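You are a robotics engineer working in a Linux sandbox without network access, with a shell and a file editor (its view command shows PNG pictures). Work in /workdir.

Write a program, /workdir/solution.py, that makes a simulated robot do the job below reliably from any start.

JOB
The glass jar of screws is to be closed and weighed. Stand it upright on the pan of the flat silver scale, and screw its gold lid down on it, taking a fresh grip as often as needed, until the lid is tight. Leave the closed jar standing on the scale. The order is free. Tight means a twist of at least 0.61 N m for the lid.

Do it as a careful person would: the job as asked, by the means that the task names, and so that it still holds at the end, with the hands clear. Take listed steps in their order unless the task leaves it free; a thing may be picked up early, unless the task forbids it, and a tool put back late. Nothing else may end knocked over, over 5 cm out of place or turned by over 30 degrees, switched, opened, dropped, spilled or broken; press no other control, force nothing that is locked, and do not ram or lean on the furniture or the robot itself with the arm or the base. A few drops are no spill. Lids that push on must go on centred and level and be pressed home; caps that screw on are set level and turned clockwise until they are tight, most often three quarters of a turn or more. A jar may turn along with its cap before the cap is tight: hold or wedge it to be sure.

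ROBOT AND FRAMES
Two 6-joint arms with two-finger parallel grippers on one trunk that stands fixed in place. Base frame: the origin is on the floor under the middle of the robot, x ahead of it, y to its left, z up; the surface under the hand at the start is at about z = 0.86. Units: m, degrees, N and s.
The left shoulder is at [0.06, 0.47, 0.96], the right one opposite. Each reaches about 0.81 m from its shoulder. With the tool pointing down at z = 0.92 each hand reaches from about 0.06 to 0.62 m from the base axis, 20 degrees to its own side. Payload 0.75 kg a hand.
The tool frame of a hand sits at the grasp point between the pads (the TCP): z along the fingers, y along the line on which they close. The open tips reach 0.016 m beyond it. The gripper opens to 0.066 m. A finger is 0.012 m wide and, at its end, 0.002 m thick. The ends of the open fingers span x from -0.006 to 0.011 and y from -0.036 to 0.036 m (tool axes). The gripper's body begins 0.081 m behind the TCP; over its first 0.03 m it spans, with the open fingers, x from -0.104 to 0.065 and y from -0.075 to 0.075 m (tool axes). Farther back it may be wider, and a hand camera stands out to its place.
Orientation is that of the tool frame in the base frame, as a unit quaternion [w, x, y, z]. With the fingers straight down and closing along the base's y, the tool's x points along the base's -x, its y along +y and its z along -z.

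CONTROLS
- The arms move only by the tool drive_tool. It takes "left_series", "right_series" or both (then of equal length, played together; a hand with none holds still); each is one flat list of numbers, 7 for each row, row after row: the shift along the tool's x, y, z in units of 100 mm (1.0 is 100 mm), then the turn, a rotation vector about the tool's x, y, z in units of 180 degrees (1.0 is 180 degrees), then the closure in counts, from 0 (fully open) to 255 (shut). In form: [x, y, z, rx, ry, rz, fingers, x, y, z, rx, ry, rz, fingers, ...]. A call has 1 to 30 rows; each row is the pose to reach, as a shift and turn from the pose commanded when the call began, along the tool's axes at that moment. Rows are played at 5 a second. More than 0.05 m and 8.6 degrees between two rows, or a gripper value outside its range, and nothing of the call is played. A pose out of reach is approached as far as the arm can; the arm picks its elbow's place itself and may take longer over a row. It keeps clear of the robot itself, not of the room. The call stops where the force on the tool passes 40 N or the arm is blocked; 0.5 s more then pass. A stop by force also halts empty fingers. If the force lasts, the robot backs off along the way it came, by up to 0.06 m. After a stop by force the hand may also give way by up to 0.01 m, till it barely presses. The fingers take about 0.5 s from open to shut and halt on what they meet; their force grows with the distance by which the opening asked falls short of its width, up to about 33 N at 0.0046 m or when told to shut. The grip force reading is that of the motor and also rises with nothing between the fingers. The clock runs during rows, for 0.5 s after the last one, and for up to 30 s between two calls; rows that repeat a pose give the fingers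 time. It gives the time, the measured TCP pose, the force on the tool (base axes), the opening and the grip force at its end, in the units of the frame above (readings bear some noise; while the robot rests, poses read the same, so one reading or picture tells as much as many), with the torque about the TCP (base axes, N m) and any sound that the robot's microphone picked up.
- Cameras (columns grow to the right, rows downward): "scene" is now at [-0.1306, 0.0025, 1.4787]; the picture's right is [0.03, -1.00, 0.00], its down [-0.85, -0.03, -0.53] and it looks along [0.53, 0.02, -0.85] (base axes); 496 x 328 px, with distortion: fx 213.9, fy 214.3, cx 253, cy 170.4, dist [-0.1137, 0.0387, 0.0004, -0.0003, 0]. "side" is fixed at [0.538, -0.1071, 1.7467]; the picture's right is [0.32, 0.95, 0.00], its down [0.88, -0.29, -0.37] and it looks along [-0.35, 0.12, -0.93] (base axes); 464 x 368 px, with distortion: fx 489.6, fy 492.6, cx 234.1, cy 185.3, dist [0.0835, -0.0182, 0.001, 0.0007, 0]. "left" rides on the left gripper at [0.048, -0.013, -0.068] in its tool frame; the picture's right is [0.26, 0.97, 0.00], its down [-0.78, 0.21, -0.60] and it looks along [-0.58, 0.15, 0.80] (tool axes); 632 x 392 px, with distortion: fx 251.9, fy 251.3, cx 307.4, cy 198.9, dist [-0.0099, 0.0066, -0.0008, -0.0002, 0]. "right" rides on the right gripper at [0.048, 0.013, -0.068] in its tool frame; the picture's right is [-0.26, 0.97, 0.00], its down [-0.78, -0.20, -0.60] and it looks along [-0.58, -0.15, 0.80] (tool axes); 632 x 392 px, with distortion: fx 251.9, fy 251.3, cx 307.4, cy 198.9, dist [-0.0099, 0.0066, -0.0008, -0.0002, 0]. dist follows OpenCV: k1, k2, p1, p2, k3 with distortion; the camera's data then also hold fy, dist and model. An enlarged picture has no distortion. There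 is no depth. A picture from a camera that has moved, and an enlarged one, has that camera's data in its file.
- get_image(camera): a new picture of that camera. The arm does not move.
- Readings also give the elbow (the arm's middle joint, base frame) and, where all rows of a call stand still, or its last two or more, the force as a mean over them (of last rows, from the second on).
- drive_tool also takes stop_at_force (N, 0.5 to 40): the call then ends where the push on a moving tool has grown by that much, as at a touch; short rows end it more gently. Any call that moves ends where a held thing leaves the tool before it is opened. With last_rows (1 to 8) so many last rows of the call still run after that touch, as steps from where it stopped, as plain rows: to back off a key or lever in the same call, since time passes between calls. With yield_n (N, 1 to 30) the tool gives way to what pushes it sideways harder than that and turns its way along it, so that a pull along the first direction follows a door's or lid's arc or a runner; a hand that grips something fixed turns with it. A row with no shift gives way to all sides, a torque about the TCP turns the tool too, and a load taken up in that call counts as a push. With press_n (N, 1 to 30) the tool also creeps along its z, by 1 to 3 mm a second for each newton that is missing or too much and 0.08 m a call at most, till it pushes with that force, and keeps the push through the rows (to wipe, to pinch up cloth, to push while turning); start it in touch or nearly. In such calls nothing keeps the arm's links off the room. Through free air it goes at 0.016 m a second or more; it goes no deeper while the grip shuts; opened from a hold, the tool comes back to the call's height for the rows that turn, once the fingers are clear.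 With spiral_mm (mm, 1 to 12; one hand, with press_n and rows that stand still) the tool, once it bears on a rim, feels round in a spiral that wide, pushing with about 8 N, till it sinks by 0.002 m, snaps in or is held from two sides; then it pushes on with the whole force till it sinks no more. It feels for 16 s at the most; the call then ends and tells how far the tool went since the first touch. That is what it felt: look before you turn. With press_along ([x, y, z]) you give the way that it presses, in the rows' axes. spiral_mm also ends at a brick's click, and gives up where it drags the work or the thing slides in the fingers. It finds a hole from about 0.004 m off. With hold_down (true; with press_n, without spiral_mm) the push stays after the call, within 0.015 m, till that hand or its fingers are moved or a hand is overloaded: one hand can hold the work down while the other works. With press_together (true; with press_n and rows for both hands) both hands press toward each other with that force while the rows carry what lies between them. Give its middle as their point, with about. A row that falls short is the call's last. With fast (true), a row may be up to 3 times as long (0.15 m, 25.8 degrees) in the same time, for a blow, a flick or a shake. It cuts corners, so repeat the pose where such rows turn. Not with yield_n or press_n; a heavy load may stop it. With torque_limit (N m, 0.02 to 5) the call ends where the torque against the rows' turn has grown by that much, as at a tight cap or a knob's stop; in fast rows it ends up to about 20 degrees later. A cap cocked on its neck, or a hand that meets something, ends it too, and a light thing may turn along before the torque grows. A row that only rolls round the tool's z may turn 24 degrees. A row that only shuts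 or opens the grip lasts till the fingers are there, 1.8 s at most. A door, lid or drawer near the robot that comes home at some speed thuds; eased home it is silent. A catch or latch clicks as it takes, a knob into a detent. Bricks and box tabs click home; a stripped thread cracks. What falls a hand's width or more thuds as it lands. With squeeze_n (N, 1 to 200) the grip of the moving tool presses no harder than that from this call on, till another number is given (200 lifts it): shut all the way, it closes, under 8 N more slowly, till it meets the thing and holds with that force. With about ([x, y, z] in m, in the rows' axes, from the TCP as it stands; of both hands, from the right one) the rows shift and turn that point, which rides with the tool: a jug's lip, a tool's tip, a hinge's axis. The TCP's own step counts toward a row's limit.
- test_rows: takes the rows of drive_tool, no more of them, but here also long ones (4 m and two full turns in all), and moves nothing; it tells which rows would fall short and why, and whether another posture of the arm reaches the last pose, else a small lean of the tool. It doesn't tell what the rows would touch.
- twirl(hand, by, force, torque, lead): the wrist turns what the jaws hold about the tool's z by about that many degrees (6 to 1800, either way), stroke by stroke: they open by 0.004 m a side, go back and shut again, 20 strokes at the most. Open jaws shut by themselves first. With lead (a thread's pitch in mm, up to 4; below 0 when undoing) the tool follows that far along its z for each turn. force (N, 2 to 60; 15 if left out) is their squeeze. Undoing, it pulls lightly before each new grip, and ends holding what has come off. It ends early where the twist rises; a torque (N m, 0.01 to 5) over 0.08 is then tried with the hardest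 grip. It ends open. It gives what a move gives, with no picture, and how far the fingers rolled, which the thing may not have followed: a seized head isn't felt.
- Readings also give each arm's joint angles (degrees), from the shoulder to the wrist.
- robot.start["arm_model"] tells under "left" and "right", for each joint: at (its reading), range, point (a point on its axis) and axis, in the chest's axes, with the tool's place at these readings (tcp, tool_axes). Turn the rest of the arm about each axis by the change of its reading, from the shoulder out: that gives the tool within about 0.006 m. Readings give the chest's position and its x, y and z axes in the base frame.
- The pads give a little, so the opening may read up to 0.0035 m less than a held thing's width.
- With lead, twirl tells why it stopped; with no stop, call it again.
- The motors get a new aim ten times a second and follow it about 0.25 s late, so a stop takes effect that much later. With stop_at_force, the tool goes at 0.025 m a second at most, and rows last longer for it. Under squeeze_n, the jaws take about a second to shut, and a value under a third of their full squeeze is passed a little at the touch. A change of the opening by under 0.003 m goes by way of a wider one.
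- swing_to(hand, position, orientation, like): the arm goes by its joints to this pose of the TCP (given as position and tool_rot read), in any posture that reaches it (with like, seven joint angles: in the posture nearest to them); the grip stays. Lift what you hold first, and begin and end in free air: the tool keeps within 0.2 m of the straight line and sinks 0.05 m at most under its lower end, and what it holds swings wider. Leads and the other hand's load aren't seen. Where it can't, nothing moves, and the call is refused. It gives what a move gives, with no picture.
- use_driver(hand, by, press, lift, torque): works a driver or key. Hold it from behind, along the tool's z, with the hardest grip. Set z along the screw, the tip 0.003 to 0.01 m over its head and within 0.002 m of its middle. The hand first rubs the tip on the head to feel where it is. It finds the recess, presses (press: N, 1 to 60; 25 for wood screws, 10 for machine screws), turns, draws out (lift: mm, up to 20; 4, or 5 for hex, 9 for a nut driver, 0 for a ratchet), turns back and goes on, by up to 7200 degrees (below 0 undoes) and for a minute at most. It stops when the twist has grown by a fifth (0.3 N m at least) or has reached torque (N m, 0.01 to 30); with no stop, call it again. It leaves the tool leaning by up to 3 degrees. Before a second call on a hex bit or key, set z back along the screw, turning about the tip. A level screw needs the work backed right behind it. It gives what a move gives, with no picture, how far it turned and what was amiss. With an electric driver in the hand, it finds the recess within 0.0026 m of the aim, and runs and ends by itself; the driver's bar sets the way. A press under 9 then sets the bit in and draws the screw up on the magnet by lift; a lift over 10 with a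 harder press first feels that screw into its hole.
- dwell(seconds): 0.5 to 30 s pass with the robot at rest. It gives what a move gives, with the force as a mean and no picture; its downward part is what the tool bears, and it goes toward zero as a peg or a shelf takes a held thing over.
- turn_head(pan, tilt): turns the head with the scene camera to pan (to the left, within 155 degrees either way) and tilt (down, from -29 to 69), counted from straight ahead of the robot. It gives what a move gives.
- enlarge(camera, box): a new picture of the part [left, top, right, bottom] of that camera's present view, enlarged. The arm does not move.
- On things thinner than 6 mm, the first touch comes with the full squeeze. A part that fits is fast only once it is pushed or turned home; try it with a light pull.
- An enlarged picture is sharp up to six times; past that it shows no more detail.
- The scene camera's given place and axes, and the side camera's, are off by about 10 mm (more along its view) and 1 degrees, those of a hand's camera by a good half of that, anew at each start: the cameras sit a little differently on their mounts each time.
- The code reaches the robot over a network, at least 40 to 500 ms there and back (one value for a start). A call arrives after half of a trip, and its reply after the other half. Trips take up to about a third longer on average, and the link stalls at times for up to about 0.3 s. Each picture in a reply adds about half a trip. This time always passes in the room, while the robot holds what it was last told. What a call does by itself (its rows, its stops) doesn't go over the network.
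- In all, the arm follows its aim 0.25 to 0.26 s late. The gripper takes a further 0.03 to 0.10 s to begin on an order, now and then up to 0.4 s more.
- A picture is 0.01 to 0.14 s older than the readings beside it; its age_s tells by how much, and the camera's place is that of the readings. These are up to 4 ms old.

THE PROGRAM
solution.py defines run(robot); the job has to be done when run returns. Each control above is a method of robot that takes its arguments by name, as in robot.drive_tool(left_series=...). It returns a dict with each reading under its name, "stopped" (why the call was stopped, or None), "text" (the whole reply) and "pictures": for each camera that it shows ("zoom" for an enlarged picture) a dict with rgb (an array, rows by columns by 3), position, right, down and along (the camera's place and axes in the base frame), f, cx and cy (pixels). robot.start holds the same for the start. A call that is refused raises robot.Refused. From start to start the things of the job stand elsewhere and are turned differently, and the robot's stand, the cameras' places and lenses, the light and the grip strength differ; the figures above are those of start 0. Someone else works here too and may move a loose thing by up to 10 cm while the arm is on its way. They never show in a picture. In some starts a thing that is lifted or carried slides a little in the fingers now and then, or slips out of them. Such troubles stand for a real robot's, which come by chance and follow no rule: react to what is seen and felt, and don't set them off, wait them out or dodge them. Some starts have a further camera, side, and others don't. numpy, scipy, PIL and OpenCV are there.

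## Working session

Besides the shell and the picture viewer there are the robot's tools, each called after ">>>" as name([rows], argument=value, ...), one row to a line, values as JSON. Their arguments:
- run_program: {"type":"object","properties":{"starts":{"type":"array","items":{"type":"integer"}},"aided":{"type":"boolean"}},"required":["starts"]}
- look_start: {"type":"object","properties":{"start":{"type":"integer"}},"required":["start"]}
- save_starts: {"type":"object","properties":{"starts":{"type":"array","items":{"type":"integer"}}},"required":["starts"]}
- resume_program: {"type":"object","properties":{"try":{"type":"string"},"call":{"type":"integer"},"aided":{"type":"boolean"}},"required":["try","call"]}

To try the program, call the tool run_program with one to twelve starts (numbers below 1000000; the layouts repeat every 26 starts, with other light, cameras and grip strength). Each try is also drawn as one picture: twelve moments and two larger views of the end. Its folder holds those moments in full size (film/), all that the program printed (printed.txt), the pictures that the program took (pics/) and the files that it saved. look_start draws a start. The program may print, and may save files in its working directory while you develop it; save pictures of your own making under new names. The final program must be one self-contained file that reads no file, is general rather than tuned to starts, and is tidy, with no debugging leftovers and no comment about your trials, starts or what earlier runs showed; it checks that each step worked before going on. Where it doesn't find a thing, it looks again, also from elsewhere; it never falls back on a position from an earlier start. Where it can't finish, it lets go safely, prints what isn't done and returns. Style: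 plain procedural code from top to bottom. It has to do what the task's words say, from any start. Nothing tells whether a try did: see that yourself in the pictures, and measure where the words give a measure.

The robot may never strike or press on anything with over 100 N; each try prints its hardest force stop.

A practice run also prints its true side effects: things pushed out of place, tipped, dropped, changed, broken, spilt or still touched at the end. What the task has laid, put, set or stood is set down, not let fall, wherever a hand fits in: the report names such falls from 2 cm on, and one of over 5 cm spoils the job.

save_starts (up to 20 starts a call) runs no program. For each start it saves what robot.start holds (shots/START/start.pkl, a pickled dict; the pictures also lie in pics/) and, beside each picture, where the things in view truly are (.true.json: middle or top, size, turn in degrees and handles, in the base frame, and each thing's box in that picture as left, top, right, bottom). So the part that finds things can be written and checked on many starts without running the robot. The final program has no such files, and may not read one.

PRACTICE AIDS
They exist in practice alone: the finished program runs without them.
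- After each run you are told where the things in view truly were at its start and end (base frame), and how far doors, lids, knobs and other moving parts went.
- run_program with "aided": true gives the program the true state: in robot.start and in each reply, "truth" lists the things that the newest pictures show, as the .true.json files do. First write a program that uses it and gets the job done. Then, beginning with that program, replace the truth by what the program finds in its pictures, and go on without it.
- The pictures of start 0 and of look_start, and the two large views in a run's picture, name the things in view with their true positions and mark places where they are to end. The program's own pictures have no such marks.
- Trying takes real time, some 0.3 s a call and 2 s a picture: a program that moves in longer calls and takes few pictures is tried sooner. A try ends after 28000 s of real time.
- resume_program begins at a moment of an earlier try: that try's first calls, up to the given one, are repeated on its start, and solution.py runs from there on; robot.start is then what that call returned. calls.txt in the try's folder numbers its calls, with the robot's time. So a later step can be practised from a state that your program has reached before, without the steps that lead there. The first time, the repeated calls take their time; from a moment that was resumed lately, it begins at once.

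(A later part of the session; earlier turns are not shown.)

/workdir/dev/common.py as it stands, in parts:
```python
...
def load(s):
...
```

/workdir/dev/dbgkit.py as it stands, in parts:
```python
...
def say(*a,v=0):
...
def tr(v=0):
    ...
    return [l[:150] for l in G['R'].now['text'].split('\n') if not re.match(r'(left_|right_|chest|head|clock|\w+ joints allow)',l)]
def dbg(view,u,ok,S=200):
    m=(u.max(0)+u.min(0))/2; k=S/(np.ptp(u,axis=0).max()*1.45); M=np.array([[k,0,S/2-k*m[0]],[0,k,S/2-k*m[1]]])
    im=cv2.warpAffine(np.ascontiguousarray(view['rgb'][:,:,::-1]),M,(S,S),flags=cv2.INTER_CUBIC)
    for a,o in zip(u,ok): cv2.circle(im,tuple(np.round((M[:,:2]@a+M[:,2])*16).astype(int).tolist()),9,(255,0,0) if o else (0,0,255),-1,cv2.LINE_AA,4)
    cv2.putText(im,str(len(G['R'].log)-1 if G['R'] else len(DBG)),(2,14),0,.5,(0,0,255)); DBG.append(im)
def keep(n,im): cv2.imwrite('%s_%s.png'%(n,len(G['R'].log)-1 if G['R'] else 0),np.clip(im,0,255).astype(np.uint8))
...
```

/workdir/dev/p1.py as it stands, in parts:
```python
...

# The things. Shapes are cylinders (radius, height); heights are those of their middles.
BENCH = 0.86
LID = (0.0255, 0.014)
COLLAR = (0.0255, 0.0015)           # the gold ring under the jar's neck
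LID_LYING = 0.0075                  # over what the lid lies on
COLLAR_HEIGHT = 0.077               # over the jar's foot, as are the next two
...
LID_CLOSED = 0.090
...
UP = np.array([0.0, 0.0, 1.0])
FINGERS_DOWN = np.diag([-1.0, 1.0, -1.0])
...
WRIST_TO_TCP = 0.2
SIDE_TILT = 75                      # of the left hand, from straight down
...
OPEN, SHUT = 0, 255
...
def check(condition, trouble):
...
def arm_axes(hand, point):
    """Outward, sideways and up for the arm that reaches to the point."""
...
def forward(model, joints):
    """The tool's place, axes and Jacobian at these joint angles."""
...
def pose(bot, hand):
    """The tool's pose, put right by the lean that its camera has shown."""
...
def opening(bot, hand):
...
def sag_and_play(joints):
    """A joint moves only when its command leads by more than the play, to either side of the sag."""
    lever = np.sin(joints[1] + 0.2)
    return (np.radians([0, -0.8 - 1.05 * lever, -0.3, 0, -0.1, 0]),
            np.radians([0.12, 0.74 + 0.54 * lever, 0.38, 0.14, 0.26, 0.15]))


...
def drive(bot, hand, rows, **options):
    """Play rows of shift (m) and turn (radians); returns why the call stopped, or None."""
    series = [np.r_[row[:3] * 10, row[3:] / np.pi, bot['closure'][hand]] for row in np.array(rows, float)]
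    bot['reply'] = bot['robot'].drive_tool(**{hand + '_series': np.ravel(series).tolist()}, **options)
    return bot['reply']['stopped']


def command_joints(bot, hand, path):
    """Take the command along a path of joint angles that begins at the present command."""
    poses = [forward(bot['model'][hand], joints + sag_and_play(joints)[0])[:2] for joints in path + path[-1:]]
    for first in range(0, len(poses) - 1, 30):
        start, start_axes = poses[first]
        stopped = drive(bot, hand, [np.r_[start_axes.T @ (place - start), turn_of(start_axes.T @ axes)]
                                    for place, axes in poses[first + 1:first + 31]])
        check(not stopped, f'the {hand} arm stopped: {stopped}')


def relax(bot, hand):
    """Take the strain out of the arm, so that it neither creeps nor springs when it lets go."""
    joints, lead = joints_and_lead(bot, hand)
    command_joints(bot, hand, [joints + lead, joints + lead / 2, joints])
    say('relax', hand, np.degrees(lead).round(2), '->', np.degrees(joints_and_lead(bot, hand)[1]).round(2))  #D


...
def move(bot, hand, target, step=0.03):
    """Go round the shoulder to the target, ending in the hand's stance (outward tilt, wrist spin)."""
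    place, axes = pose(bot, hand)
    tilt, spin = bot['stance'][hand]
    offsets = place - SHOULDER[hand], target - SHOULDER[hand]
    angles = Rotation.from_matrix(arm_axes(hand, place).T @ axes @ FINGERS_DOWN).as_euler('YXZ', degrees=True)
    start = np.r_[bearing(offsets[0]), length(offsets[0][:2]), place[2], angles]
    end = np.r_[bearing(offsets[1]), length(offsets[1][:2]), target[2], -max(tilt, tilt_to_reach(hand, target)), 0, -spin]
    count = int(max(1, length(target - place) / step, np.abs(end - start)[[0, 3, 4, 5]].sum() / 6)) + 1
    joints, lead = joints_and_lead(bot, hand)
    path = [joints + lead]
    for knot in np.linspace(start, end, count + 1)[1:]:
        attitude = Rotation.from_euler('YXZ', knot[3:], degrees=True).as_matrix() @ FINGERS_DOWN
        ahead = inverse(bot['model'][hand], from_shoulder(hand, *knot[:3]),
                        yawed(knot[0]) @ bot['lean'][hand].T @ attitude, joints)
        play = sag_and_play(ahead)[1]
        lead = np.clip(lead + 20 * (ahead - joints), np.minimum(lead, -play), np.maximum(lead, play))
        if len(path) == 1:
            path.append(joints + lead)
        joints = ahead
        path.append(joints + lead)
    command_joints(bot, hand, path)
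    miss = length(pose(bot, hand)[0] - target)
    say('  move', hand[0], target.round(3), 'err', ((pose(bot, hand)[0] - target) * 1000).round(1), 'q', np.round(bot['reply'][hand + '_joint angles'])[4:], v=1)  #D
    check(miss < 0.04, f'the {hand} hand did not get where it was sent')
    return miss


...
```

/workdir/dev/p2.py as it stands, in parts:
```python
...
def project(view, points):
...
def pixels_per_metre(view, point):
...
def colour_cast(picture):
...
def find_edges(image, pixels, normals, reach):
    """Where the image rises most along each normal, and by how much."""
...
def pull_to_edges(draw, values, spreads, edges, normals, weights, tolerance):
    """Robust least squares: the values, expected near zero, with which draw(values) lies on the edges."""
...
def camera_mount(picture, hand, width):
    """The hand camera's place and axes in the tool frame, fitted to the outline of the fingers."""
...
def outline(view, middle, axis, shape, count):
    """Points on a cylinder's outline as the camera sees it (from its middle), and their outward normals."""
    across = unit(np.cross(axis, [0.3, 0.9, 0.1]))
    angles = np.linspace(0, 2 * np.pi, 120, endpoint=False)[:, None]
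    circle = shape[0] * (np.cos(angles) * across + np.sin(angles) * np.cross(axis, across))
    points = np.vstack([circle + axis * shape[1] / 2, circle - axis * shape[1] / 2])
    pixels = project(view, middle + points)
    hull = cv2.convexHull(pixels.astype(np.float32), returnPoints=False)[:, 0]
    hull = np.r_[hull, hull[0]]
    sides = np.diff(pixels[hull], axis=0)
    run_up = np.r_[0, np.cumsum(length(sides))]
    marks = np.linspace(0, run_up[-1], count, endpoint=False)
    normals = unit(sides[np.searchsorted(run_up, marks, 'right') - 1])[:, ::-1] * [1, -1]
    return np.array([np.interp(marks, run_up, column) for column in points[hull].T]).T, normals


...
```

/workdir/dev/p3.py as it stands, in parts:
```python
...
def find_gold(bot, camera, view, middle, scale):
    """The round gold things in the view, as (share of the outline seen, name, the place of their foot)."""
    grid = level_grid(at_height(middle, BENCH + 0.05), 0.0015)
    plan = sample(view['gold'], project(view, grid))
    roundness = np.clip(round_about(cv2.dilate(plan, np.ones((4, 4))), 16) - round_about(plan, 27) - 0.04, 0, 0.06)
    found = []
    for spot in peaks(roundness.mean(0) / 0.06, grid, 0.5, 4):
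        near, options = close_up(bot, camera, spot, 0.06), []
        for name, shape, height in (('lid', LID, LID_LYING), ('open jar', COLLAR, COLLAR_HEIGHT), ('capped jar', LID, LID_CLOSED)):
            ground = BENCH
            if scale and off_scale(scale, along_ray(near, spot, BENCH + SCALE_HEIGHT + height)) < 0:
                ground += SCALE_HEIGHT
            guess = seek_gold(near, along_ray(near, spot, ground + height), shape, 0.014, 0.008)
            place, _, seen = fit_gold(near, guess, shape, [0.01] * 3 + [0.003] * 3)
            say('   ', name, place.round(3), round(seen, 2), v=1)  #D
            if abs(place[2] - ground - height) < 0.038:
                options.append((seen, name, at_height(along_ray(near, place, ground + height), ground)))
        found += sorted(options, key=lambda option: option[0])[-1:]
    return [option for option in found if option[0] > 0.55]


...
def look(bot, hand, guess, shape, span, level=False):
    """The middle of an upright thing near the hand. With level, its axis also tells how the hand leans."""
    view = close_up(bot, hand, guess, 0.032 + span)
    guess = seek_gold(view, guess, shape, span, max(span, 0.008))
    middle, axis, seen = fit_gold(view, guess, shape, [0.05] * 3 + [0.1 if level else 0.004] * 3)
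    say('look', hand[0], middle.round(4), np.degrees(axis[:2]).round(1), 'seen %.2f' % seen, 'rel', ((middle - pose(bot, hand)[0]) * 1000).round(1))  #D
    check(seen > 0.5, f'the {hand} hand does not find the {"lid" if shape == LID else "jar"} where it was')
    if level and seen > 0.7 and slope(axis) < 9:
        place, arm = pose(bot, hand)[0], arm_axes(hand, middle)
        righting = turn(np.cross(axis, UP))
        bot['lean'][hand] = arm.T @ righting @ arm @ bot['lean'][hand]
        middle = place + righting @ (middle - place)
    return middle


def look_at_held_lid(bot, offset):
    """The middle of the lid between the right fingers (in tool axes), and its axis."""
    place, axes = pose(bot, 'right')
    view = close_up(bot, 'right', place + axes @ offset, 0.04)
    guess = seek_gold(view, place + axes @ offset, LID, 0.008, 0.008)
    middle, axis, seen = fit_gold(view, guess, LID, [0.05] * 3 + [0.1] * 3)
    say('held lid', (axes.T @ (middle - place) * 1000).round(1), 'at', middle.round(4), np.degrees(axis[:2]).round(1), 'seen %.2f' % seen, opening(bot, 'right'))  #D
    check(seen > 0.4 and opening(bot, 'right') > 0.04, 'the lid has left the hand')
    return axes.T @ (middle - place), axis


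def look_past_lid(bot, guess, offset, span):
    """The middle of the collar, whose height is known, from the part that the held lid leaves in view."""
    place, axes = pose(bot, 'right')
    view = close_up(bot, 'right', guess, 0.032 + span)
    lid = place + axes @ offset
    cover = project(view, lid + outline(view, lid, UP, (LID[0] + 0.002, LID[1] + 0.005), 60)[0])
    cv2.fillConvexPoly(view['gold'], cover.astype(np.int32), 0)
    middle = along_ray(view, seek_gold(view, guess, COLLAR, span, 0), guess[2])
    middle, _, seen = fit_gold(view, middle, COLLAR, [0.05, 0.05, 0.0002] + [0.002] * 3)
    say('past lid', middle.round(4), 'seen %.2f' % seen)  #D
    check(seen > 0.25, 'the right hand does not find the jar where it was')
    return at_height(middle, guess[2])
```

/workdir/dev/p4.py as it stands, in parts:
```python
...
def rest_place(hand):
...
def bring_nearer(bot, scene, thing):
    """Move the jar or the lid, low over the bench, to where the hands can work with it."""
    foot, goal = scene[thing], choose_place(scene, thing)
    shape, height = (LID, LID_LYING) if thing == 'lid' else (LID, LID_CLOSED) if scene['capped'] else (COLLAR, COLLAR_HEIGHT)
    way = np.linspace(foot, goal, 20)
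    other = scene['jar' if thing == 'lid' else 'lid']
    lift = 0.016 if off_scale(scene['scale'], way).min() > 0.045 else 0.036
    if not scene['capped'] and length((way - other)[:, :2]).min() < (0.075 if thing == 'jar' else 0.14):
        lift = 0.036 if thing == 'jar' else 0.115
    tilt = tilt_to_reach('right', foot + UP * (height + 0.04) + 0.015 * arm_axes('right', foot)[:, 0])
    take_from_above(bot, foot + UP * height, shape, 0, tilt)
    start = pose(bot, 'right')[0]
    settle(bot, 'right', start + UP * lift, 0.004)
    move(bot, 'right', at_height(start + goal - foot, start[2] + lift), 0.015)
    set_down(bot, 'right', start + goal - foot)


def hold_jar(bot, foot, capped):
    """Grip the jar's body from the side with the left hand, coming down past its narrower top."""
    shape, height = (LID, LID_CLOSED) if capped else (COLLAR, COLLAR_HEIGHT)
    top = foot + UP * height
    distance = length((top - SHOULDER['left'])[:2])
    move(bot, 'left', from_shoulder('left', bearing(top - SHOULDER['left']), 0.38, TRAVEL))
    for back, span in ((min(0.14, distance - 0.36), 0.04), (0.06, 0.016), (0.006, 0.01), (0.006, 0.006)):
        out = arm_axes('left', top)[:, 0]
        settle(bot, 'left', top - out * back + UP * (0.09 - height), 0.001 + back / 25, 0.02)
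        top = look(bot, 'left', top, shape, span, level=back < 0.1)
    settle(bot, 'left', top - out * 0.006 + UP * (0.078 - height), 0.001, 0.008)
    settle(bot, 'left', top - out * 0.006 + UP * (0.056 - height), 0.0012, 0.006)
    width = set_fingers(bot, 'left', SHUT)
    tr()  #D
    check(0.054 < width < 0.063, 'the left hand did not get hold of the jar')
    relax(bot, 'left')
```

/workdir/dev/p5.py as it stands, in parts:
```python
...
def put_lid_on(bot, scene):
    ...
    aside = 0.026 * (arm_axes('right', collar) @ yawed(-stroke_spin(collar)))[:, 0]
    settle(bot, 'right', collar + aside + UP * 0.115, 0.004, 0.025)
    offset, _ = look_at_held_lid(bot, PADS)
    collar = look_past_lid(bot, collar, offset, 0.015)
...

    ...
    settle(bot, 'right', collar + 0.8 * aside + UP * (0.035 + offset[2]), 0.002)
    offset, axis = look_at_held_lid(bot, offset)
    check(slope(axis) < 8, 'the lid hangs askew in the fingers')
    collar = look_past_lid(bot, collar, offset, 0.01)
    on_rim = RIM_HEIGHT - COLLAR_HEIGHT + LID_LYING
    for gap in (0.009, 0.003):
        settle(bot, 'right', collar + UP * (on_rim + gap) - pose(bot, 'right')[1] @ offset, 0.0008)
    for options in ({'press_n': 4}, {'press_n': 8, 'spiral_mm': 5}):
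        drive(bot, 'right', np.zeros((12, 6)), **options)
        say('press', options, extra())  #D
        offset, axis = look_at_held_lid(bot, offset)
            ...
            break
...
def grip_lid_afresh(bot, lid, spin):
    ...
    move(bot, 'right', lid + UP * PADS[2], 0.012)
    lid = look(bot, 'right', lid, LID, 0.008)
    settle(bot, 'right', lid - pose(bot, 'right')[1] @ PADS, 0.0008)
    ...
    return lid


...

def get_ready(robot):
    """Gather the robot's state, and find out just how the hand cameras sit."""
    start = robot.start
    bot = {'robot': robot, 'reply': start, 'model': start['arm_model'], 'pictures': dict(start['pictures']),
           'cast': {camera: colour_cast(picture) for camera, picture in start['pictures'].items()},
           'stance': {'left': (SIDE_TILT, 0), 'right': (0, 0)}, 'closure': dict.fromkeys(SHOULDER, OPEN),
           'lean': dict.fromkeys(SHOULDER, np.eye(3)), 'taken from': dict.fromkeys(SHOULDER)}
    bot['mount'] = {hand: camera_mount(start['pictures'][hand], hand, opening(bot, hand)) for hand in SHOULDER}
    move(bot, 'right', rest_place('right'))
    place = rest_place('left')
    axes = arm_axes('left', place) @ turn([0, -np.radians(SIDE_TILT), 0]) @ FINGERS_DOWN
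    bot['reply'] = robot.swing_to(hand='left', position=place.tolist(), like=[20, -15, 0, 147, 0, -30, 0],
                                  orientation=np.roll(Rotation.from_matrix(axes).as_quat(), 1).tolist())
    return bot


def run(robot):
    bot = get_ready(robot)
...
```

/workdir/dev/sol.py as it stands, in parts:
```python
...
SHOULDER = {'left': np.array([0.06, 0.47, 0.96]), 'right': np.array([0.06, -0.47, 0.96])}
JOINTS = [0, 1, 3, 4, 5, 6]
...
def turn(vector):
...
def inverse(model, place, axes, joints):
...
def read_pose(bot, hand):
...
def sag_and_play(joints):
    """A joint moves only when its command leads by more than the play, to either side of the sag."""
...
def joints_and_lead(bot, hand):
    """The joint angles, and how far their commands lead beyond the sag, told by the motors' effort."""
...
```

View /workdir/dev/a.png

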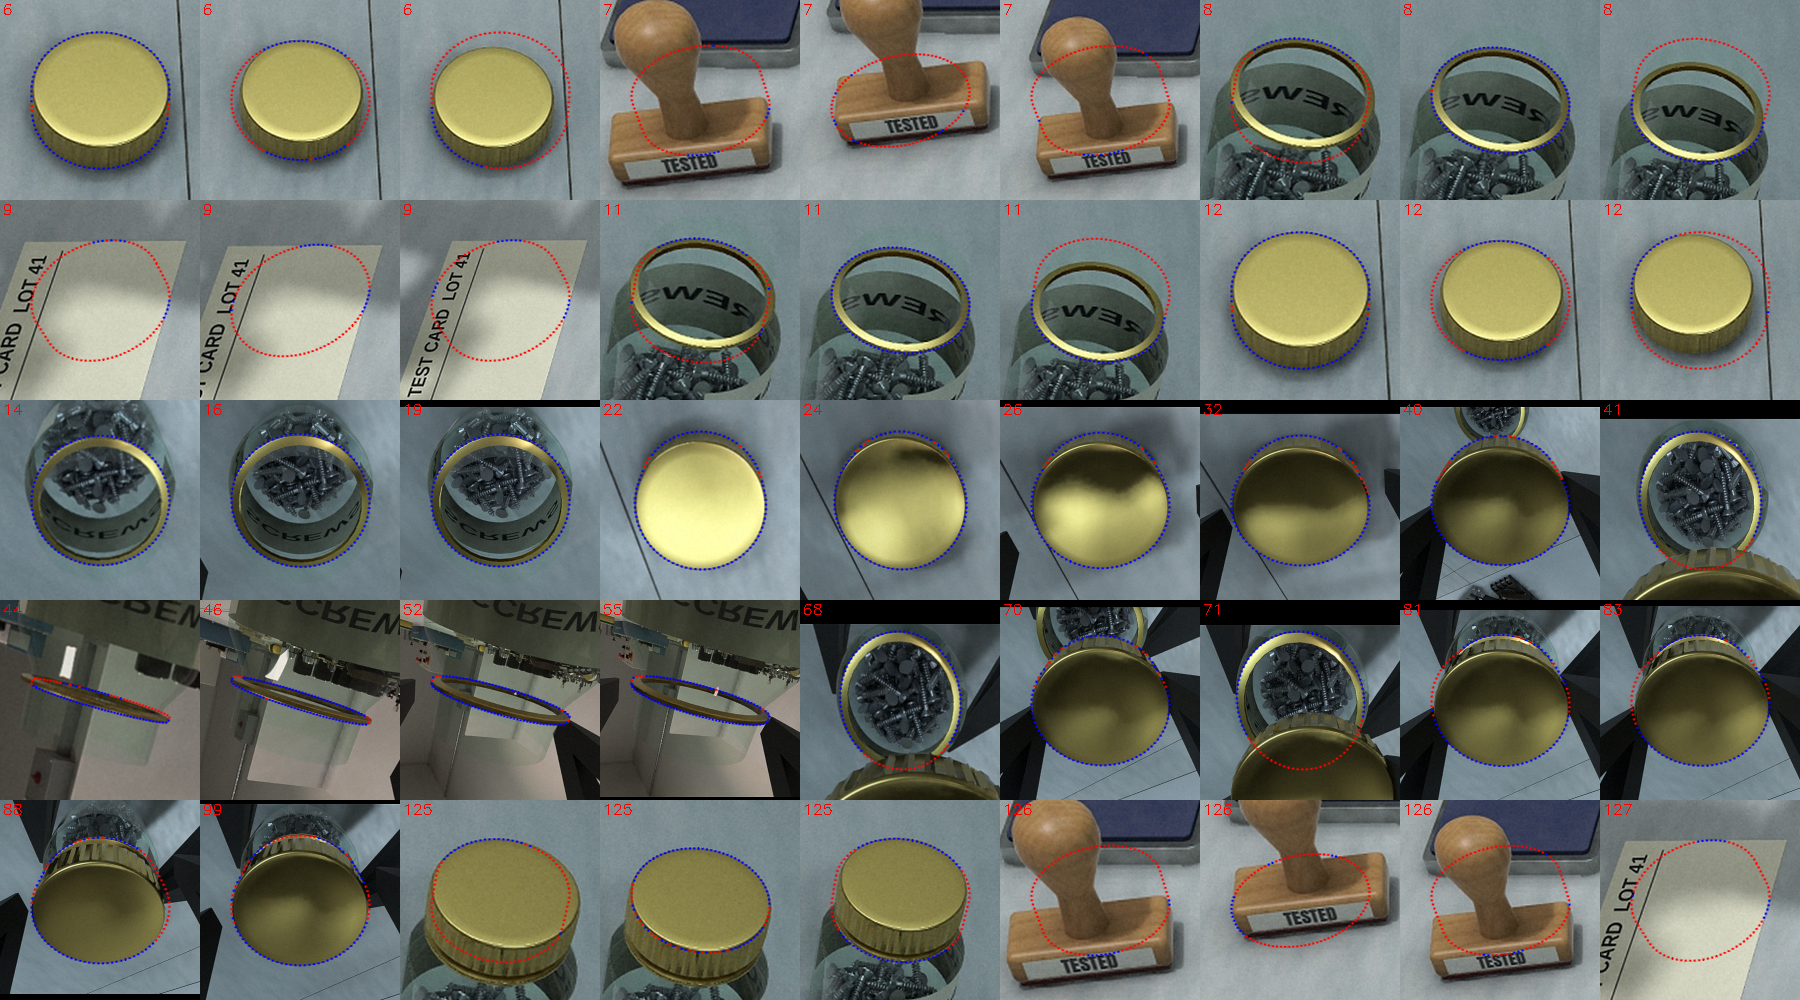

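```bash
cd /workdir/dev; cat > an4.py <<'E'
import sys,pickle
from sol import *
np.set_printoptions(precision=2,suppress=True,linewidth=200)
L=pickle.load(open(sys.argv[1]+'/log.pkl','rb')); M=L[0][2]['arm_model']; C={}
bot={'model':M,'reply':L[0][2]}
C={h:read_pose(bot,h) for h in SHOULDER}; Q={}
for i,(n,k,r) in enumerate(L[:82]):
    if n=='swing_to':
        h=k['hand']; C[h]=(np.array(k['position']),Rotation.from_quat(np.roll(k['orientation'],-1)).as_matrix())
    elif n=='drive_tool':
        h='left' if 'left_series' in k else 'right'; row=np.array(k[h+'_series'][-7:]); p,R=C[h]; C[h]=(p+R@row[:3]/10,R@turn(row[3:6]*np.pi))
    else: continue
    bot['reply']=r
    q,lead=joints_and_lead(bot,h); c=inverse(M[h],*C[h],q); s,pl=sag_and_play(q)
    J=[0,1,2,4]
    if 22<i<38 or 54<i: print(i,h[0],'dq',np.degrees(q-Q.get(h,q))[J],'true',np.degrees(c-q-s)[J],'est',np.degrees(lead)[J],'q-read',(np.degrees(q)-np.array(r[h+'_joint angles'])[JOINTS])[J], r['left_position'][2] if i>64 else '')
    Q[h]=q
E
python3 an4.py ../runs/011_start2
```

```text
23 r dq [ -3.12   2.13  11.92 -13.84] true [-0.15  1.55  1.29 -0.5 ] est [-0.09  0.92  0.54 -0.26] q-read [0.03 0.03 0.01 0.03] 
25 r dq [ 0.4   0.86  4.2  -4.96] true [-0.03  1.4   1.86 -0.92] est [-0.11  1.21  0.68 -0.24] q-read [ 0.02  0.09 -0.19  0.17] 
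27 r dq [ 0.02  0.25  3.19 -3.95] true [-0.07  2.03  0.86 -0.28] est [ 0.19  1.04  0.53 -0.29] q-read [ 0.04 -0.06  0.11 -0.08] 
28 r dq [-0.22  0.8  -1.07  0.88] true [-0.2   1.92  0.07  0.03] est [-0.04  1.14 -0.5   0.29] q-read [-0.08  0.04  0.04 -0.09] 
29 r dq [ 0.02 -0.12 -0.12 -0.02] true [ 0.1  -0.41  1.17 -0.71] est [ 0.14 -1.17  0.52 -0.22] q-read [-0.06  0.12 -0.18  0.09] 
30 r dq [ 0.33 -0.19  0.62 -0.58] true [-0.07 -0.3   0.79 -0.38] est [ 0.17 -1.34  0.45 -0.26] q-read [-0.03  0.03 -0.06  0.01] 
31 r dq [-0.24  0.06 -0.74  0.74] true [-0.28  1.92  0.33 -0.24] est [-0.24  1.05 -0.31 -0.04] q-read [ 0.03 -0.01 -0.   -0.06] 
33 r dq [-0.    0.25  0.09 -0.24] true [ 0.2   1.78  1.3  -0.59] est [ 0.22  1.21  0.59 -0.07] q-read [-0.08  0.04 -0.11  0.1 ] 
34 r dq [ 0.24 -0.18  0.36 -0.23] true [ 0.06 -0.6   1.25 -0.67] est [ 0.13 -1.13  0.43  0.08] q-read [ 0.06  0.06 -0.05 -0.03] 
35 r dq [-0.13 -0.3  -0.04 -0.12] true [-0.18 -0.35  0.42 -0.27] est [-0.07 -1.15 -0.22  0.1 ] q-read [ 0.03  0.05 -0.09  0.05] 
36 r dq [-0.01  0.28 -0.13  0.3 ] true [ 0.04  1.9   0.34 -0.2 ] est [ 0.07  0.85 -0.24  0.09] q-read [ 0.02  0.04 -0.02  0.05] 
37 r dq [ 0.01  0.03 -0.01 -0.02] true [ 0.03  1.87  0.35 -0.18] est [ 0.1   0.83  0.22 -0.26] q-read [ 0.03  0.07 -0.03  0.04] 
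56 l dq [ 0.19  1.07  0.07 -0.97] true [ 0.05  1.14  0.97 -0.91] est [ 0.26  1.24  0.69 -0.33] q-read [ 0.01  0.   -0.05  0.06] 
57 l dq [-0.2   0.21  0.62 -0.88] true [-0.23  1.09  0.73 -0.55] est [-0.12  1.27  0.71 -0.36] q-read [ 0.01  0.01 -0.03 -0.02] 
58 l dq [-0.04 -0.02 -0.09  0.31] true [ 0.14 -0.18 -0.48  0.11] est [-0.13  0.02 -0.51  0.06] q-read [-0.04 -0.01  0.08 -0.11] 
59 l dq [ 0.15 -0.01 -0.2   0.51] true [ 0.39 -1.   -0.43 -0.15] est [ 0.14 -1.24 -0.37 -0.28] q-read [ 0.01 -0.02  0.08 -0.1 ] 
60 l dq [ 0.17  0.   -0.   -0.3 ] true [ 0.17 -1.03  0.38 -0.31] est [-0.14 -1.    0.41 -0.34] q-read [-0.02  0.08 -0.02 -0.1 ] 
61 l dq [ 0.01  2.29  0.23 -2.6 ] true [-0.02  1.22  0.48 -0.55] est [-0.18  1.13  0.51 -0.37] q-read [-0.   -0.02 -0.09  0.09] 
62 l dq [-0.02  0.21  0.09 -0.27] true [-0.18  1.18  0.48 -0.51] est [ 0.19  0.97  0.49 -0.16] q-read [-0.03  0.08 -0.   -0.08] 
63 l dq [-0.43 -0.07  0.18 -0.03] true [-0.21 -0.8   0.25 -0.05] est [-0.15 -1.36  0.41  0.25] q-read [-0.05  0.02 -0.02 -0.11] 
64 l dq [ 0.14 -0.02 -0.38  0.28] true [ 0.18 -0.81 -0.34 -0.25] est [ 0.33 -0.81 -0.68 -0.15] q-read [-0.02 -0.    0.   -0.03] 
65 l dq [ 0.24 -0.01  0.17 -0.18] true [ 0.06 -1.04  0.73 -0.39] est [ 0.19 -0.87  0.61 -0.33] q-read [ 0.02 -0.02 -0.03 -0.01] 0.9182
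66 l dq [ 0.08 -0.06  0.26 -0.46] true [-0.02 -0.98  0.48  0.07] est [ 0.36  0.12  1.11 -0.26] q-read [ 0.    0.02  0.03 -0.17] 0.9185
67 l dq [-0.05 -0.06 -0.06  0.33] true [-0.32 -1.04 -0.59  0.  ] est [-0.15 -0.23 -0.33  0.37] q-read [-0.05 -0.03  0.07 -0.14] 0.9185
69 r dq [ -0.15  -0.52  13.68 -12.74] true [-0.06  1.78  0.96 -0.46] est [-0.15  0.95  0.56 -0.25] q-read [ 0.01 -0.09  0.05 -0.08] 0.9196
72 r dq [ 2.32 -1.8   3.82 -2.16] true [ 0.28 -0.18  0.64 -0.13] est [ 0.06 -1.24  0.47 -0.26] q-read [ 0.02  0.12 -0.13  0.16] 0.9201
73 r dq [ 0.3  -0.1  -0.84  0.84] true [ 0.14  0.1   0.29 -0.1 ] est [ 0.17 -0.46 -0.58  0.28] q-read [0.02 0.01 0.03 0.  ] 0.921
74 r dq [-0.25  0.06  0.8  -0.74] true [-0.09  1.63  0.93 -0.39] est [-0.18  0.74  0.53 -0.27] q-read [-0.04  0.07 -0.07  0.06] 0.9215
75 r dq [ 0.04  0.26 -0.31  0.39] true [ 0.23  1.7   0.03 -0.01] est [ 0.12  0.88 -0.38  0.16] q-read [ 0.   -0.07  0.02 -0.05] 0.9218
76 r dq [ 0.24 -0.09 -0.13 -0.35] true [ 0.01 -0.27  0.33 -0.22] est [ 0.12 -1.17 -0.14 -0.14] q-read [ 0.04  0.03 -0.11  0.  ] 0.9223
77 r dq [-0.3  -0.1   1.06 -1.01] true [-0.14  1.32  0.82 -0.18] est [-0.16  0.48  0.58 -0.1 ] q-read [-0.06 -0.07  0.05 -0.01] 0.9228
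78 r dq [ 0.12  0.34 -0.05  0.09] true [0.11 1.69 0.13 0.24] est [ 0.02  0.82 -0.56  0.25] q-read [-0.04 -0.03 -0.   -0.02] 0.9231
79 r dq [-0.03 -0.01 -0.24  0.38] true [-0.03 -0.28  0.68 -0.04] est [ 0.04 -1.21  0.11 -0.21] q-read [ 0.03 -0.04  0.06 -0.04] 0.9233
80 r dq [-0.05 -0.32  2.2  -3.12] true [ 0.02  0.04 -1.52  3.09] est [ 0.12  0.24  0.88 -0.46] q-read [-0.02  0.04 -0.04  0.14] 0.9218
```

```bash
cd /workdir/dev; cat > ed.py <<'E'
def sub(f,a,b,n=1):
    s=open('/workdir/dev/'+f).read()
    assert s.count(a)>=1,('missing',f,a[:60])
    assert n==0 or s.count(a)==n,('count',s.count(a),f,a[:60])
    open('/workdir/dev/'+f,'w').write(s.replace(a,b))
def fn(f,name,new):
    import re
    s=open('/workdir/dev/'+f).read(); i=s.index('\ndef %s('%name)+1; j=s.find('\n\n\n',i)
    j=len(s.rstrip('\n')) if j<0 else j
    open('/workdir/dev/'+f,'w').write(s[:i]+new.strip('\n')+s[j:] if new.strip() else s[:i]+s[j+3:])
E
python3 - <<'E'
from ed import *
fn('p1.py','joints_and_lead','''
def read_joints(bot, hand):
    return inverse(bot['model'][hand], *read_pose(bot, hand), np.radians(bot['reply'][hand + '_joint angles'])[JOINTS])


def feel_command(bot, hand):
    """The joint angles that the motors are pulling toward, told by their effort."""
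    reply = bot['reply'] = bot['robot'].dwell(seconds=1.5)
    joints, force = read_joints(bot, hand), np.array(reply[hand + '_force'])
    _, axes, jacobian = forward(bot['model'][hand], joints)
    effort = jacobian.T @ np.r_[force, reply[hand + '_ft_torque'] - np.cross(WRIST_TO_TCP * axes[:, 2], force)]
    return joints - (effort - [0, 0.7, 0.2, 0, 0, 0]) * np.radians([0.39, 0.39, 0.3, 1.3, 0.75, 4.0])
''')
sub('p1.py','np.radians([0.12, 0.74 + 0.54 * lever, 0.38, 0.14, 0.26, 0.15])','np.radians([0.11, 0.7 + 0.5 * lever, 0.38, 0.13, 0.22, 0.15])')
sub('p1.py',"""    return bot['reply']['stopped']
""","""    if np.any(rows) or options or bot['reply']['stopped']:
        bot['command'][hand] = None
    return bot['reply']['stopped']
""")
sub('p1.py',"""stopped: {stopped}')
""","""stopped: {stopped}')
    bot['command'][hand] = path[-1]
""")
fn('p1.py','relax','''
def relax(bot, hand, bear_down=0.0):
    """Take the strain out of the arm, so that it neither creeps nor springs when it lets go."""
    command = feel_command(bot, hand)
    say('relax', hand, np.degrees(command - read_joints(bot, hand)).round(2), v=1)  #D
    command_joints(bot, hand, list(np.linspace(command, read_joints(bot, hand) + np.radians([0, bear_down, 0, 0, 0, 0]), 3)))
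''')
sub('p1.py',"""    place, axes = pose(bot, hand)
    tilt, spin""","""    command = feel_command(bot, hand) if bot['command'][hand] is None else bot['command'][hand]
    place, axes = pose(bot, hand)
    tilt, spin""")
sub('p1.py',"""    joints, lead = joints_and_lead(bot, hand)
    path = [joints + lead]
""","""    joints = before = read_joints(bot, hand)
    path, lead = [command], command - joints
""")
sub('p1.py',"""    command_joints(bot, hand, path)
    miss""","""    command_joints(bot, hand, path)
    reached = read_joints(bot, hand)
    moved = np.abs(reached - before) > np.radians(0.25)
    bot['command'][hand] = reached + np.clip(np.where(moved, lead, path[-1] - reached), -play, play)
    miss""")
sub('p1.py','''# The things. Shapes are cylinders (radius, height); heights are those of their middles.
BENCH = 0.86
LID = (0.0255, 0.014)
COLLAR = (0.0255, 0.0015)           # the gold ring under the jar's neck
''','''# The things. Shapes are cylinders: radius, top and bottom, counted from the thing's middle.
BENCH = 0.86
LID = (0.0255, 0.007, -0.007)
COLLAR = (0.0255, 0.001, -0.001)    # the gold ring under the jar's neck
CAP = (0.0255, 0.007, -0.015)       # the lid on the jar, which looks one with the collar
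''')
sub('p2.py',"points = np.vstack([circle + axis * shape[1] / 2, circle - axis * shape[1] / 2])","points = np.vstack([circle + axis * shape[1], circle + axis * shape[2]])")
fn('p2.py','fit_gold','''
def fit_gold(view, guess, shape, lean, rise=0.05):
    """Fit a cylinder to the gold outline: its middle, its axis and the share of the outline that was seen.

    lean and rise say how far it may be off upright and off the guessed height. A cap may also be longer or shorter.
    """
    values, spreads = np.zeros(6), np.array([0.05, 0.05, rise, lean, lean, 0.001 if shape == CAP else 1e-6])

    def draw(values):
        stretched = points - np.outer((shape[1] - points[:, 2]) / (shape[1] - shape[2]), UP * values[5])
        return project(view, guess + values[:3] + stretched @ turn(np.r_[values[3:5], 0]).T)

    for reach in (0.003, 0.002, 0.0015, 0.001, 0.001):
        axes = turn(np.r_[values[3:5], 0])
        points, normals = outline(view, guess + values[:3], axes[:, 2], shape, 90)
        points = points @ axes
        reach = max(2, reach * pixels_per_metre(view, guess))
        edges, rises = find_edges(-view['gold'], draw(values), normals, reach)
        weights = np.clip(rises / 0.05 - 0.4, 0, 1)
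        values, misses = pull_to_edges(draw, values, spreads, edges, normals, weights, reach / 5)
    seen = (weights > 0.3) & (misses < reach / 2)
    dbg(view, draw(values), seen, '%.1f' % (values[5] * 1000) if shape == CAP else '')  #D
    return guess + values[:3], turn(np.r_[values[3:5], 0])[:, 2], seen.mean()
''')
sub('dbgkit.py','def dbg(view,u,ok,S=200)','def dbg(view,u,ok,txt="",S=200)')
sub('dbgkit.py',"else len(DBG)),(2,14)","else len(DBG))+' '+txt,(2,14)")
sub('p3.py',"('capped jar', LID, LID_CLOSED)","('capped jar', CAP, LID_CLOSED)")
sub('p3.py',"fit_gold(near, guess, shape, [0.01] * 3 + [0.003] * 3)","fit_gold(near, guess, shape, 0.003)")
sub('p3.py',"found += sorted(options, key=lambda option: option[0])[-1:]","found += sorted(options, key=lambda option: option[0] - 0.2 * (option[1] == 'open jar'))[-1:]")
sub('p3.py',"fit_gold(view, guess, shape, [0.05] * 3 + [0.1 if level else 0.004] * 3)","fit_gold(view, guess, shape, 0.1 if shape == COLLAR or hand == 'left' else 0.004)")
sub('p3.py',"fit_gold(view, guess, LID, [0.05] * 3 + [0.1] * 3)","fit_gold(view, guess, LID, 0.1)")
sub('p3.py',"(LID[0] + 0.002, LID[1] + 0.005)","np.add(LID, (0.002, 0.002, -0.003))")
sub('p3.py',"COLLAR, [0.05, 0.05, 0.0002] + [0.002] * 3)","COLLAR, 0.002, 0.0002)")
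sub('p4.py',"(LID, LID_CLOSED)","(CAP, LID_CLOSED)",2)
sub('p5.py',"(LID, LID_CLOSED)","(CAP, LID_CLOSED)")
sub('p4.py',"    relax(bot, 'left')","    relax(bot, 'left', 0.5)")
sub('p4.py',"distance - 0.36), 0.04)","distance - 0.36), 0.05)")
sub('p5.py',"lid = look(bot, 'right', lid, LID, 0.008)","lid = look(bot, 'right', lid, CAP, 0.008)")
sub('p5.py',"""        offset, axis = look_at_held_lid(bot, offset)
        place, axes = pose(bot, 'right')
        tr(); say('   over collar', ((place + axes @ offset - collar) * 1000).round(1))  #D
        if (place + axes @ offset - collar)[2] < on_rim - 0.005:
            break
    check((place + axes @ offset - collar)[2] < on_rim - 0.003, 'the lid did not go down over the neck')
    bot['taken from']['right'] = None
    return place + axes @ offset
""","""        place, axes = pose(bot, 'right')
        lid = look(bot, 'right', place + axes @ offset, CAP, 0.006)
        tr(); say('   over collar', ((place + axes @ offset - collar) * 1000).round(1), ((lid - collar) * 1000).round(1))  #D
        if lid[2] - collar[2] < on_rim - 0.005:
            break
    check(lid[2] - collar[2] < on_rim - 0.003, 'the lid did not go down over the neck')
    bot['taken from']['right'] = None
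    relax(bot, 'right')
    return lid
""")
fn('p5.py','get_ready','''
def get_ready(robot):
    """Gather the robot's state, find out just how the hand cameras sit, and take the arms out of the view."""
    start = robot.start
    bot = {'robot': robot, 'reply': start, 'model': start['arm_model'], 'pictures': dict(start['pictures']),
           'cast': {camera: colour_cast(picture) for camera, picture in start['pictures'].items()},
           'stance': {'left': (SIDE_TILT, 0), 'right': (0, 0)}, 'closure': dict.fromkeys(SHOULDER, OPEN),
           'lean': dict.fromkeys(SHOULDER, np.eye(3)), 'command': dict.fromkeys(SHOULDER),
           'taken from': dict.fromkeys(SHOULDER)}
    bot['mount'] = {hand: camera_mount(start['pictures'][hand], hand, opening(bot, hand)) for hand in SHOULDER}
    move(bot, 'right', rest_place('right'))
    place = rest_place('left')
    axes = arm_axes('left', place) @ turn([0, -np.radians(SIDE_TILT), 0]) @ FINGERS_DOWN
    bot['reply'] = robot.swing_to(hand='left', position=place.tolist(), like=[20, -15, 0, 147, 0, -30, 0],
                                  orientation=np.roll(Rotation.from_matrix(axes).as_quat(), 1).tolist())
    return bot
''')
E
python3 mk.py dev; python3 -c "import sol"
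cat > mv.sh <<'E'
grep move $1/all.txt | awk '{printf "%s%s", $1,$4; sub(/.*err/,""); sub(/q.*/,""); gsub(/ +/," "); printf "%s", $0}'; echo
E
```

```text
(no output)
```

>>> run_program(starts=[2,10,16], aided=true)

```text
start 2: the program ran to its end; ended at 236 s after 175 calls; force stops 0; side effects: none; picture: runs/012_start2/film.png
truly, at the start (base frame, m): screw jar middle [0.372, -0.142, 0.906], turned 29.0 degrees; kitchen scale pan top [0.418, 0.15, 0.878], turned -90.0 degrees; kitchen scale tare button middle [0.314, 0.095, 0.879], slid to -0.0 (shut 0.0, open 0.002); lid middle [0.3, -0.02, 0.867], turned -90.0 degrees; kitchen scale middle [0.4, 0.15, 0.869], turned -90.0 degrees; test card middle [0.31, 0.325, 0.86], turned 0.0 degrees; label roll middle [0.6, 0.05, 0.886], turned -90.0 degrees; short rail clamp middle [0.595, -0.353, 0.866], turned -81.0 degrees; relay socket middle [0.618, -0.305, 0.869], turned -89.0 degrees; relay socket middle [0.637, -0.312, 0.885], turned -50.0 degrees; long rail clamp middle [0.593, -0.38, 0.866], turned -90.0 degrees; relay socket middle [0.632, -0.373, 0.885], turned -70.0 degrees; relay socket middle [0.667, -0.313, 0.897], turned -106.0 degrees; relay socket middle [0.63, -0.369, 0.869], turned -67.0 degrees
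truly, at the end (base frame, m): screw jar middle [0.419, 0.163, 0.924], turned 52.0 degrees; kitchen scale pan top [0.418, 0.15, 0.878], turned -90.0 degrees; lid middle [0.419, 0.163, 0.967], turned 19.0 degrees; rubber stamp middle [0.6, 0.31, 0.899], turned -80.0 degrees; test card middle [0.31, 0.325, 0.86], turned 0.0 degrees; kitchen scale middle [0.4, 0.15, 0.869], turned -90.0 degrees; microfibre cloth middle [0.412, 0.548, 0.863], its own corners [[0.287, 0.676, 0.863], [0.282, 0.432, 0.864], [0.529, 0.426, 0.863], [0.533, 0.669, 0.864]], 100% lying open; ink pad middle [0.685, 0.32, 0.866], turned -90.0 degrees; dryer heat dial middle [0.731, 0.45, 0.986], turned to -50.0 degrees (shut -50.0, open 50.0); kitchen scale tare button middle [0.314, 0.095, 0.879], slid to -0.0 (shut 0.0, open 0.002); printer power switch middle [0.707, 0.174, 0.945], turned to -25.0 degrees (shut -25.0, open 25.0); label roll middle [0.6, 0.05, 0.886], turned -90.0 degrees; print key middle [0.712, 0.11, 0.935], slid to -0.0 (shut 0.0, open 0.004); long rail clamp middle [0.593, -0.38, 0.866], turned -90.0 degrees; grey terminal block with a red wire middle [0.594, -0.449, 0.864], turned -90.0 degrees; dryer door middle [0.73, 0.597, 0.988], turned to 0.0 degrees (shut 0.0, open 110.0)
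truly, parts that move: kitchen scale tare button slides from 0 (shut) to 2 (open) mm: -0 at the start, -0 to -0 on the way, -0 at the end; dryer heat dial turns from -50 (shut) to 50 (open) degrees: -50 at the start, -50 to -50 on the way, -50 at the end; printer power switch turns from -25 (shut) to 25 (open) degrees: -25 at the start, -25 to -25 on the way, -25 at the end; print key slides from 0 (shut) to 4 (open) mm: -0 at the start, -0 to -0 on the way, -0 at the end; dryer door turns from 0 (shut) to 110 (open) degrees: 0 at the start, 0 to 0 on the way, 0 at the end; printer lid turns from 0 (shut) to 105 (open) degrees: -0 at the start, -0 to -0 on the way, -0 at the end; grey push button cap slides from 0 (shut) to 5 (open) mm: -0 at the start, -0 to -0 on the way, -0 at the end
The closed jar stands on the scale.

start 10: the program ran to its end; ended at 360 s after 257 calls; force stops 0; side effects: scale was pushed out of place; picture: runs/012_start10/film.png
truly, at the start (base frame, m): screw jar middle [0.491, -0.024, 0.906], turned 130.0 degrees; kitchen scale pan top [0.418, 0.2, 0.878], turned -90.0 degrees; kitchen scale tare button middle [0.314, 0.145, 0.879], slid to -0.0 (shut 0.0, open 0.002); lid middle [0.3, 0.03, 0.867], turned -90.0 degrees; kitchen scale middle [0.4, 0.2, 0.869], turned -90.0 degrees; test card middle [0.31, 0.375, 0.86], turned 0.0 degrees; label roll middle [0.6, 0.1, 0.886], turned -90.0 degrees
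truly, at the end (base frame, m): screw jar middle [0.445, 0.179, 0.906], turned 159.0 degrees; kitchen scale pan top [0.39, 0.284, 0.878], turned -67.0 degrees; lid middle [0.445, 0.179, 0.949], turned -10.0 degrees; kitchen scale middle [0.374, 0.277, 0.869], turned -67.0 degrees; test card middle [0.31, 0.375, 0.86], turned 0.0 degrees; rubber stamp middle [0.6, 0.36, 0.899], turned -80.0 degrees; kitchen scale tare button middle [0.316, 0.193, 0.879], slid to -0.0 (shut 0.0, open 0.002); ink pad middle [0.685, 0.37, 0.866], turned -90.0 degrees; printer power switch middle [0.707, 0.224, 0.945], turned to -25.0 degrees (shut -25.0, open 25.0); label roll middle [0.6, 0.1, 0.886], turned -90.0 degrees; microfibre cloth middle [0.412, 0.598, 0.863], its own corners [[0.287, 0.726, 0.863], [0.282, 0.482, 0.864], [0.529, 0.476, 0.863], [0.533, 0.719, 0.864]], 100% lying open; print key middle [0.712, 0.16, 0.935], slid to -0.0 (shut 0.0, open 0.004); dryer heat dial middle [0.731, 0.5, 0.986], turned to -50.0 degrees (shut -50.0, open 50.0); dryer heat switch middle [0.726, 0.5, 0.915], turned to -25.0 degrees (shut -25.0, open 25.0); grey terminal block with a red wire middle [0.594, -0.399, 0.864], turned -90.0 degrees; long rail clamp middle [0.593, -0.33, 0.866], turned -90.0 degrees
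truly, parts that move: kitchen scale tare button slides from 0 (shut) to 2 (open) mm: -0 at the start, -0 to -0 on the way, -0 at the end; printer power switch turns from -25 (shut) to 25 (open) degrees: -25 at the start, -25 to -25 on the way, -25 at the end; print key slides from 0 (shut) to 4 (open) mm: -0 at the start, -0 to -0 on the way, -0 at the end; dryer heat dial turns from -50 (shut) to 50 (open) degrees: -50 at the start, -50 to -50 on the way, -50 at the end; printer lid turns from 0 (shut) to 105 (open) degrees: -0 at the start, -0 to -0 on the way, -0 at the end; dryer door turns from 0 (shut) to 110 (open) degrees: 0 at the start, 0 to 0 on the way, 0 at the end; dryer heat switch turns from -25 (shut) to 25 (open) degrees: -25 at the start, -25 to -25 on the way, -25 at the end
Trouble: the right hand does not find the jar where it was
Trouble: the right hand does not find the jar where it was
Trouble: the right hand does not find the jar where it was
Not done: the jar is not on the scale.

start 16: the program ran to its end; ended at 316 s after 227 calls; force stops 0; side effects: none; picture: runs/012_start16/film.png
truly, at the start (base frame, m): screw jar middle [0.429, -0.248, 0.906], turned 30.0 degrees; kitchen scale pan top [0.468, 0.1, 0.878], turned -90.0 degrees; kitchen scale tare button middle [0.364, 0.045, 0.879], slid to -0.0 (shut 0.0, open 0.002); lid middle [0.35, -0.07, 0.867], turned -90.0 degrees; kitchen scale middle [0.45, 0.1, 0.869], turned -90.0 degrees; test card middle [0.36, 0.275, 0.86], turned 0.0 degrees; label roll middle [0.65, 0.0, 0.886], turned -90.0 degrees
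truly, at the end (base frame, m): screw jar middle [0.473, 0.103, 0.924], turned 66.0 degrees; kitchen scale pan top [0.468, 0.1, 0.878], turned -90.0 degrees; test card middle [0.36, 0.275, 0.86], turned 0.0 degrees; lid middle [0.473, 0.103, 0.967], turned 80.0 degrees; microfibre cloth middle [0.462, 0.498, 0.863], its own corners [[0.337, 0.626, 0.863], [0.332, 0.382, 0.864], [0.579, 0.376, 0.863], [0.583, 0.619, 0.864]], 100% lying open; rubber stamp middle [0.65, 0.26, 0.899], turned -80.0 degrees; kitchen scale middle [0.45, 0.1, 0.869], turned -90.0 degrees; kitchen scale tare button middle [0.364, 0.045, 0.879], slid to -0.0 (shut 0.0, open 0.002); ink pad middle [0.735, 0.27, 0.866], turned -90.0 degrees; dryer heat dial middle [0.781, 0.4, 0.986], turned to -50.0 degrees (shut -50.0, open 50.0); dryer heat switch middle [0.776, 0.4, 0.915], turned to -25.0 degrees (shut -25.0, open 25.0); printer power switch middle [0.757, 0.124, 0.945], turned to -25.0 degrees (shut -25.0, open 25.0); dryer door middle [0.78, 0.547, 0.988], turned to 0.0 degrees (shut 0.0, open 110.0); long rail clamp middle [0.643, -0.43, 0.866], turned -90.0 degrees; short rail clamp middle [0.645, -0.403, 0.866], turned -81.0 degrees; label roll middle [0.65, 0.0, 0.886], turned -90.0 degrees
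truly, parts that move: kitchen scale tare button slides from 0 (shut) to 2 (open) mm: -0 at the start, -0 to -0 on the way, -0 at the end; dryer heat dial turns from -50 (shut) to 50 (open) degrees: -50 at the start, -50 to -50 on the way, -50 at the end; dryer heat switch turns from -25 (shut) to 25 (open) degrees: -25 at the start, -25 to -25 on the way, -25 at the end; printer power switch turns from -25 (shut) to 25 (open) degrees: -25 at the start, -25 to -25 on the way, -25 at the end; dryer door turns from 0 (shut) to 110 (open) degrees: 0 at the start, 0 to 0 on the way, 0 at the end; print key slides from 0 (shut) to 4 (open) mm: -0 at the start, -0 to -0 on the way, -0 at the end; grey push button cap slides from 0 (shut) to 5 (open) mm: -0 at the start, -0 to -0 on the way, -0 at the end; printer lid turns from 0 (shut) to 105 (open) degrees: -0 at the start, -0 to -0 on the way, -0 at the end
The closed jar stands on the scale.
```

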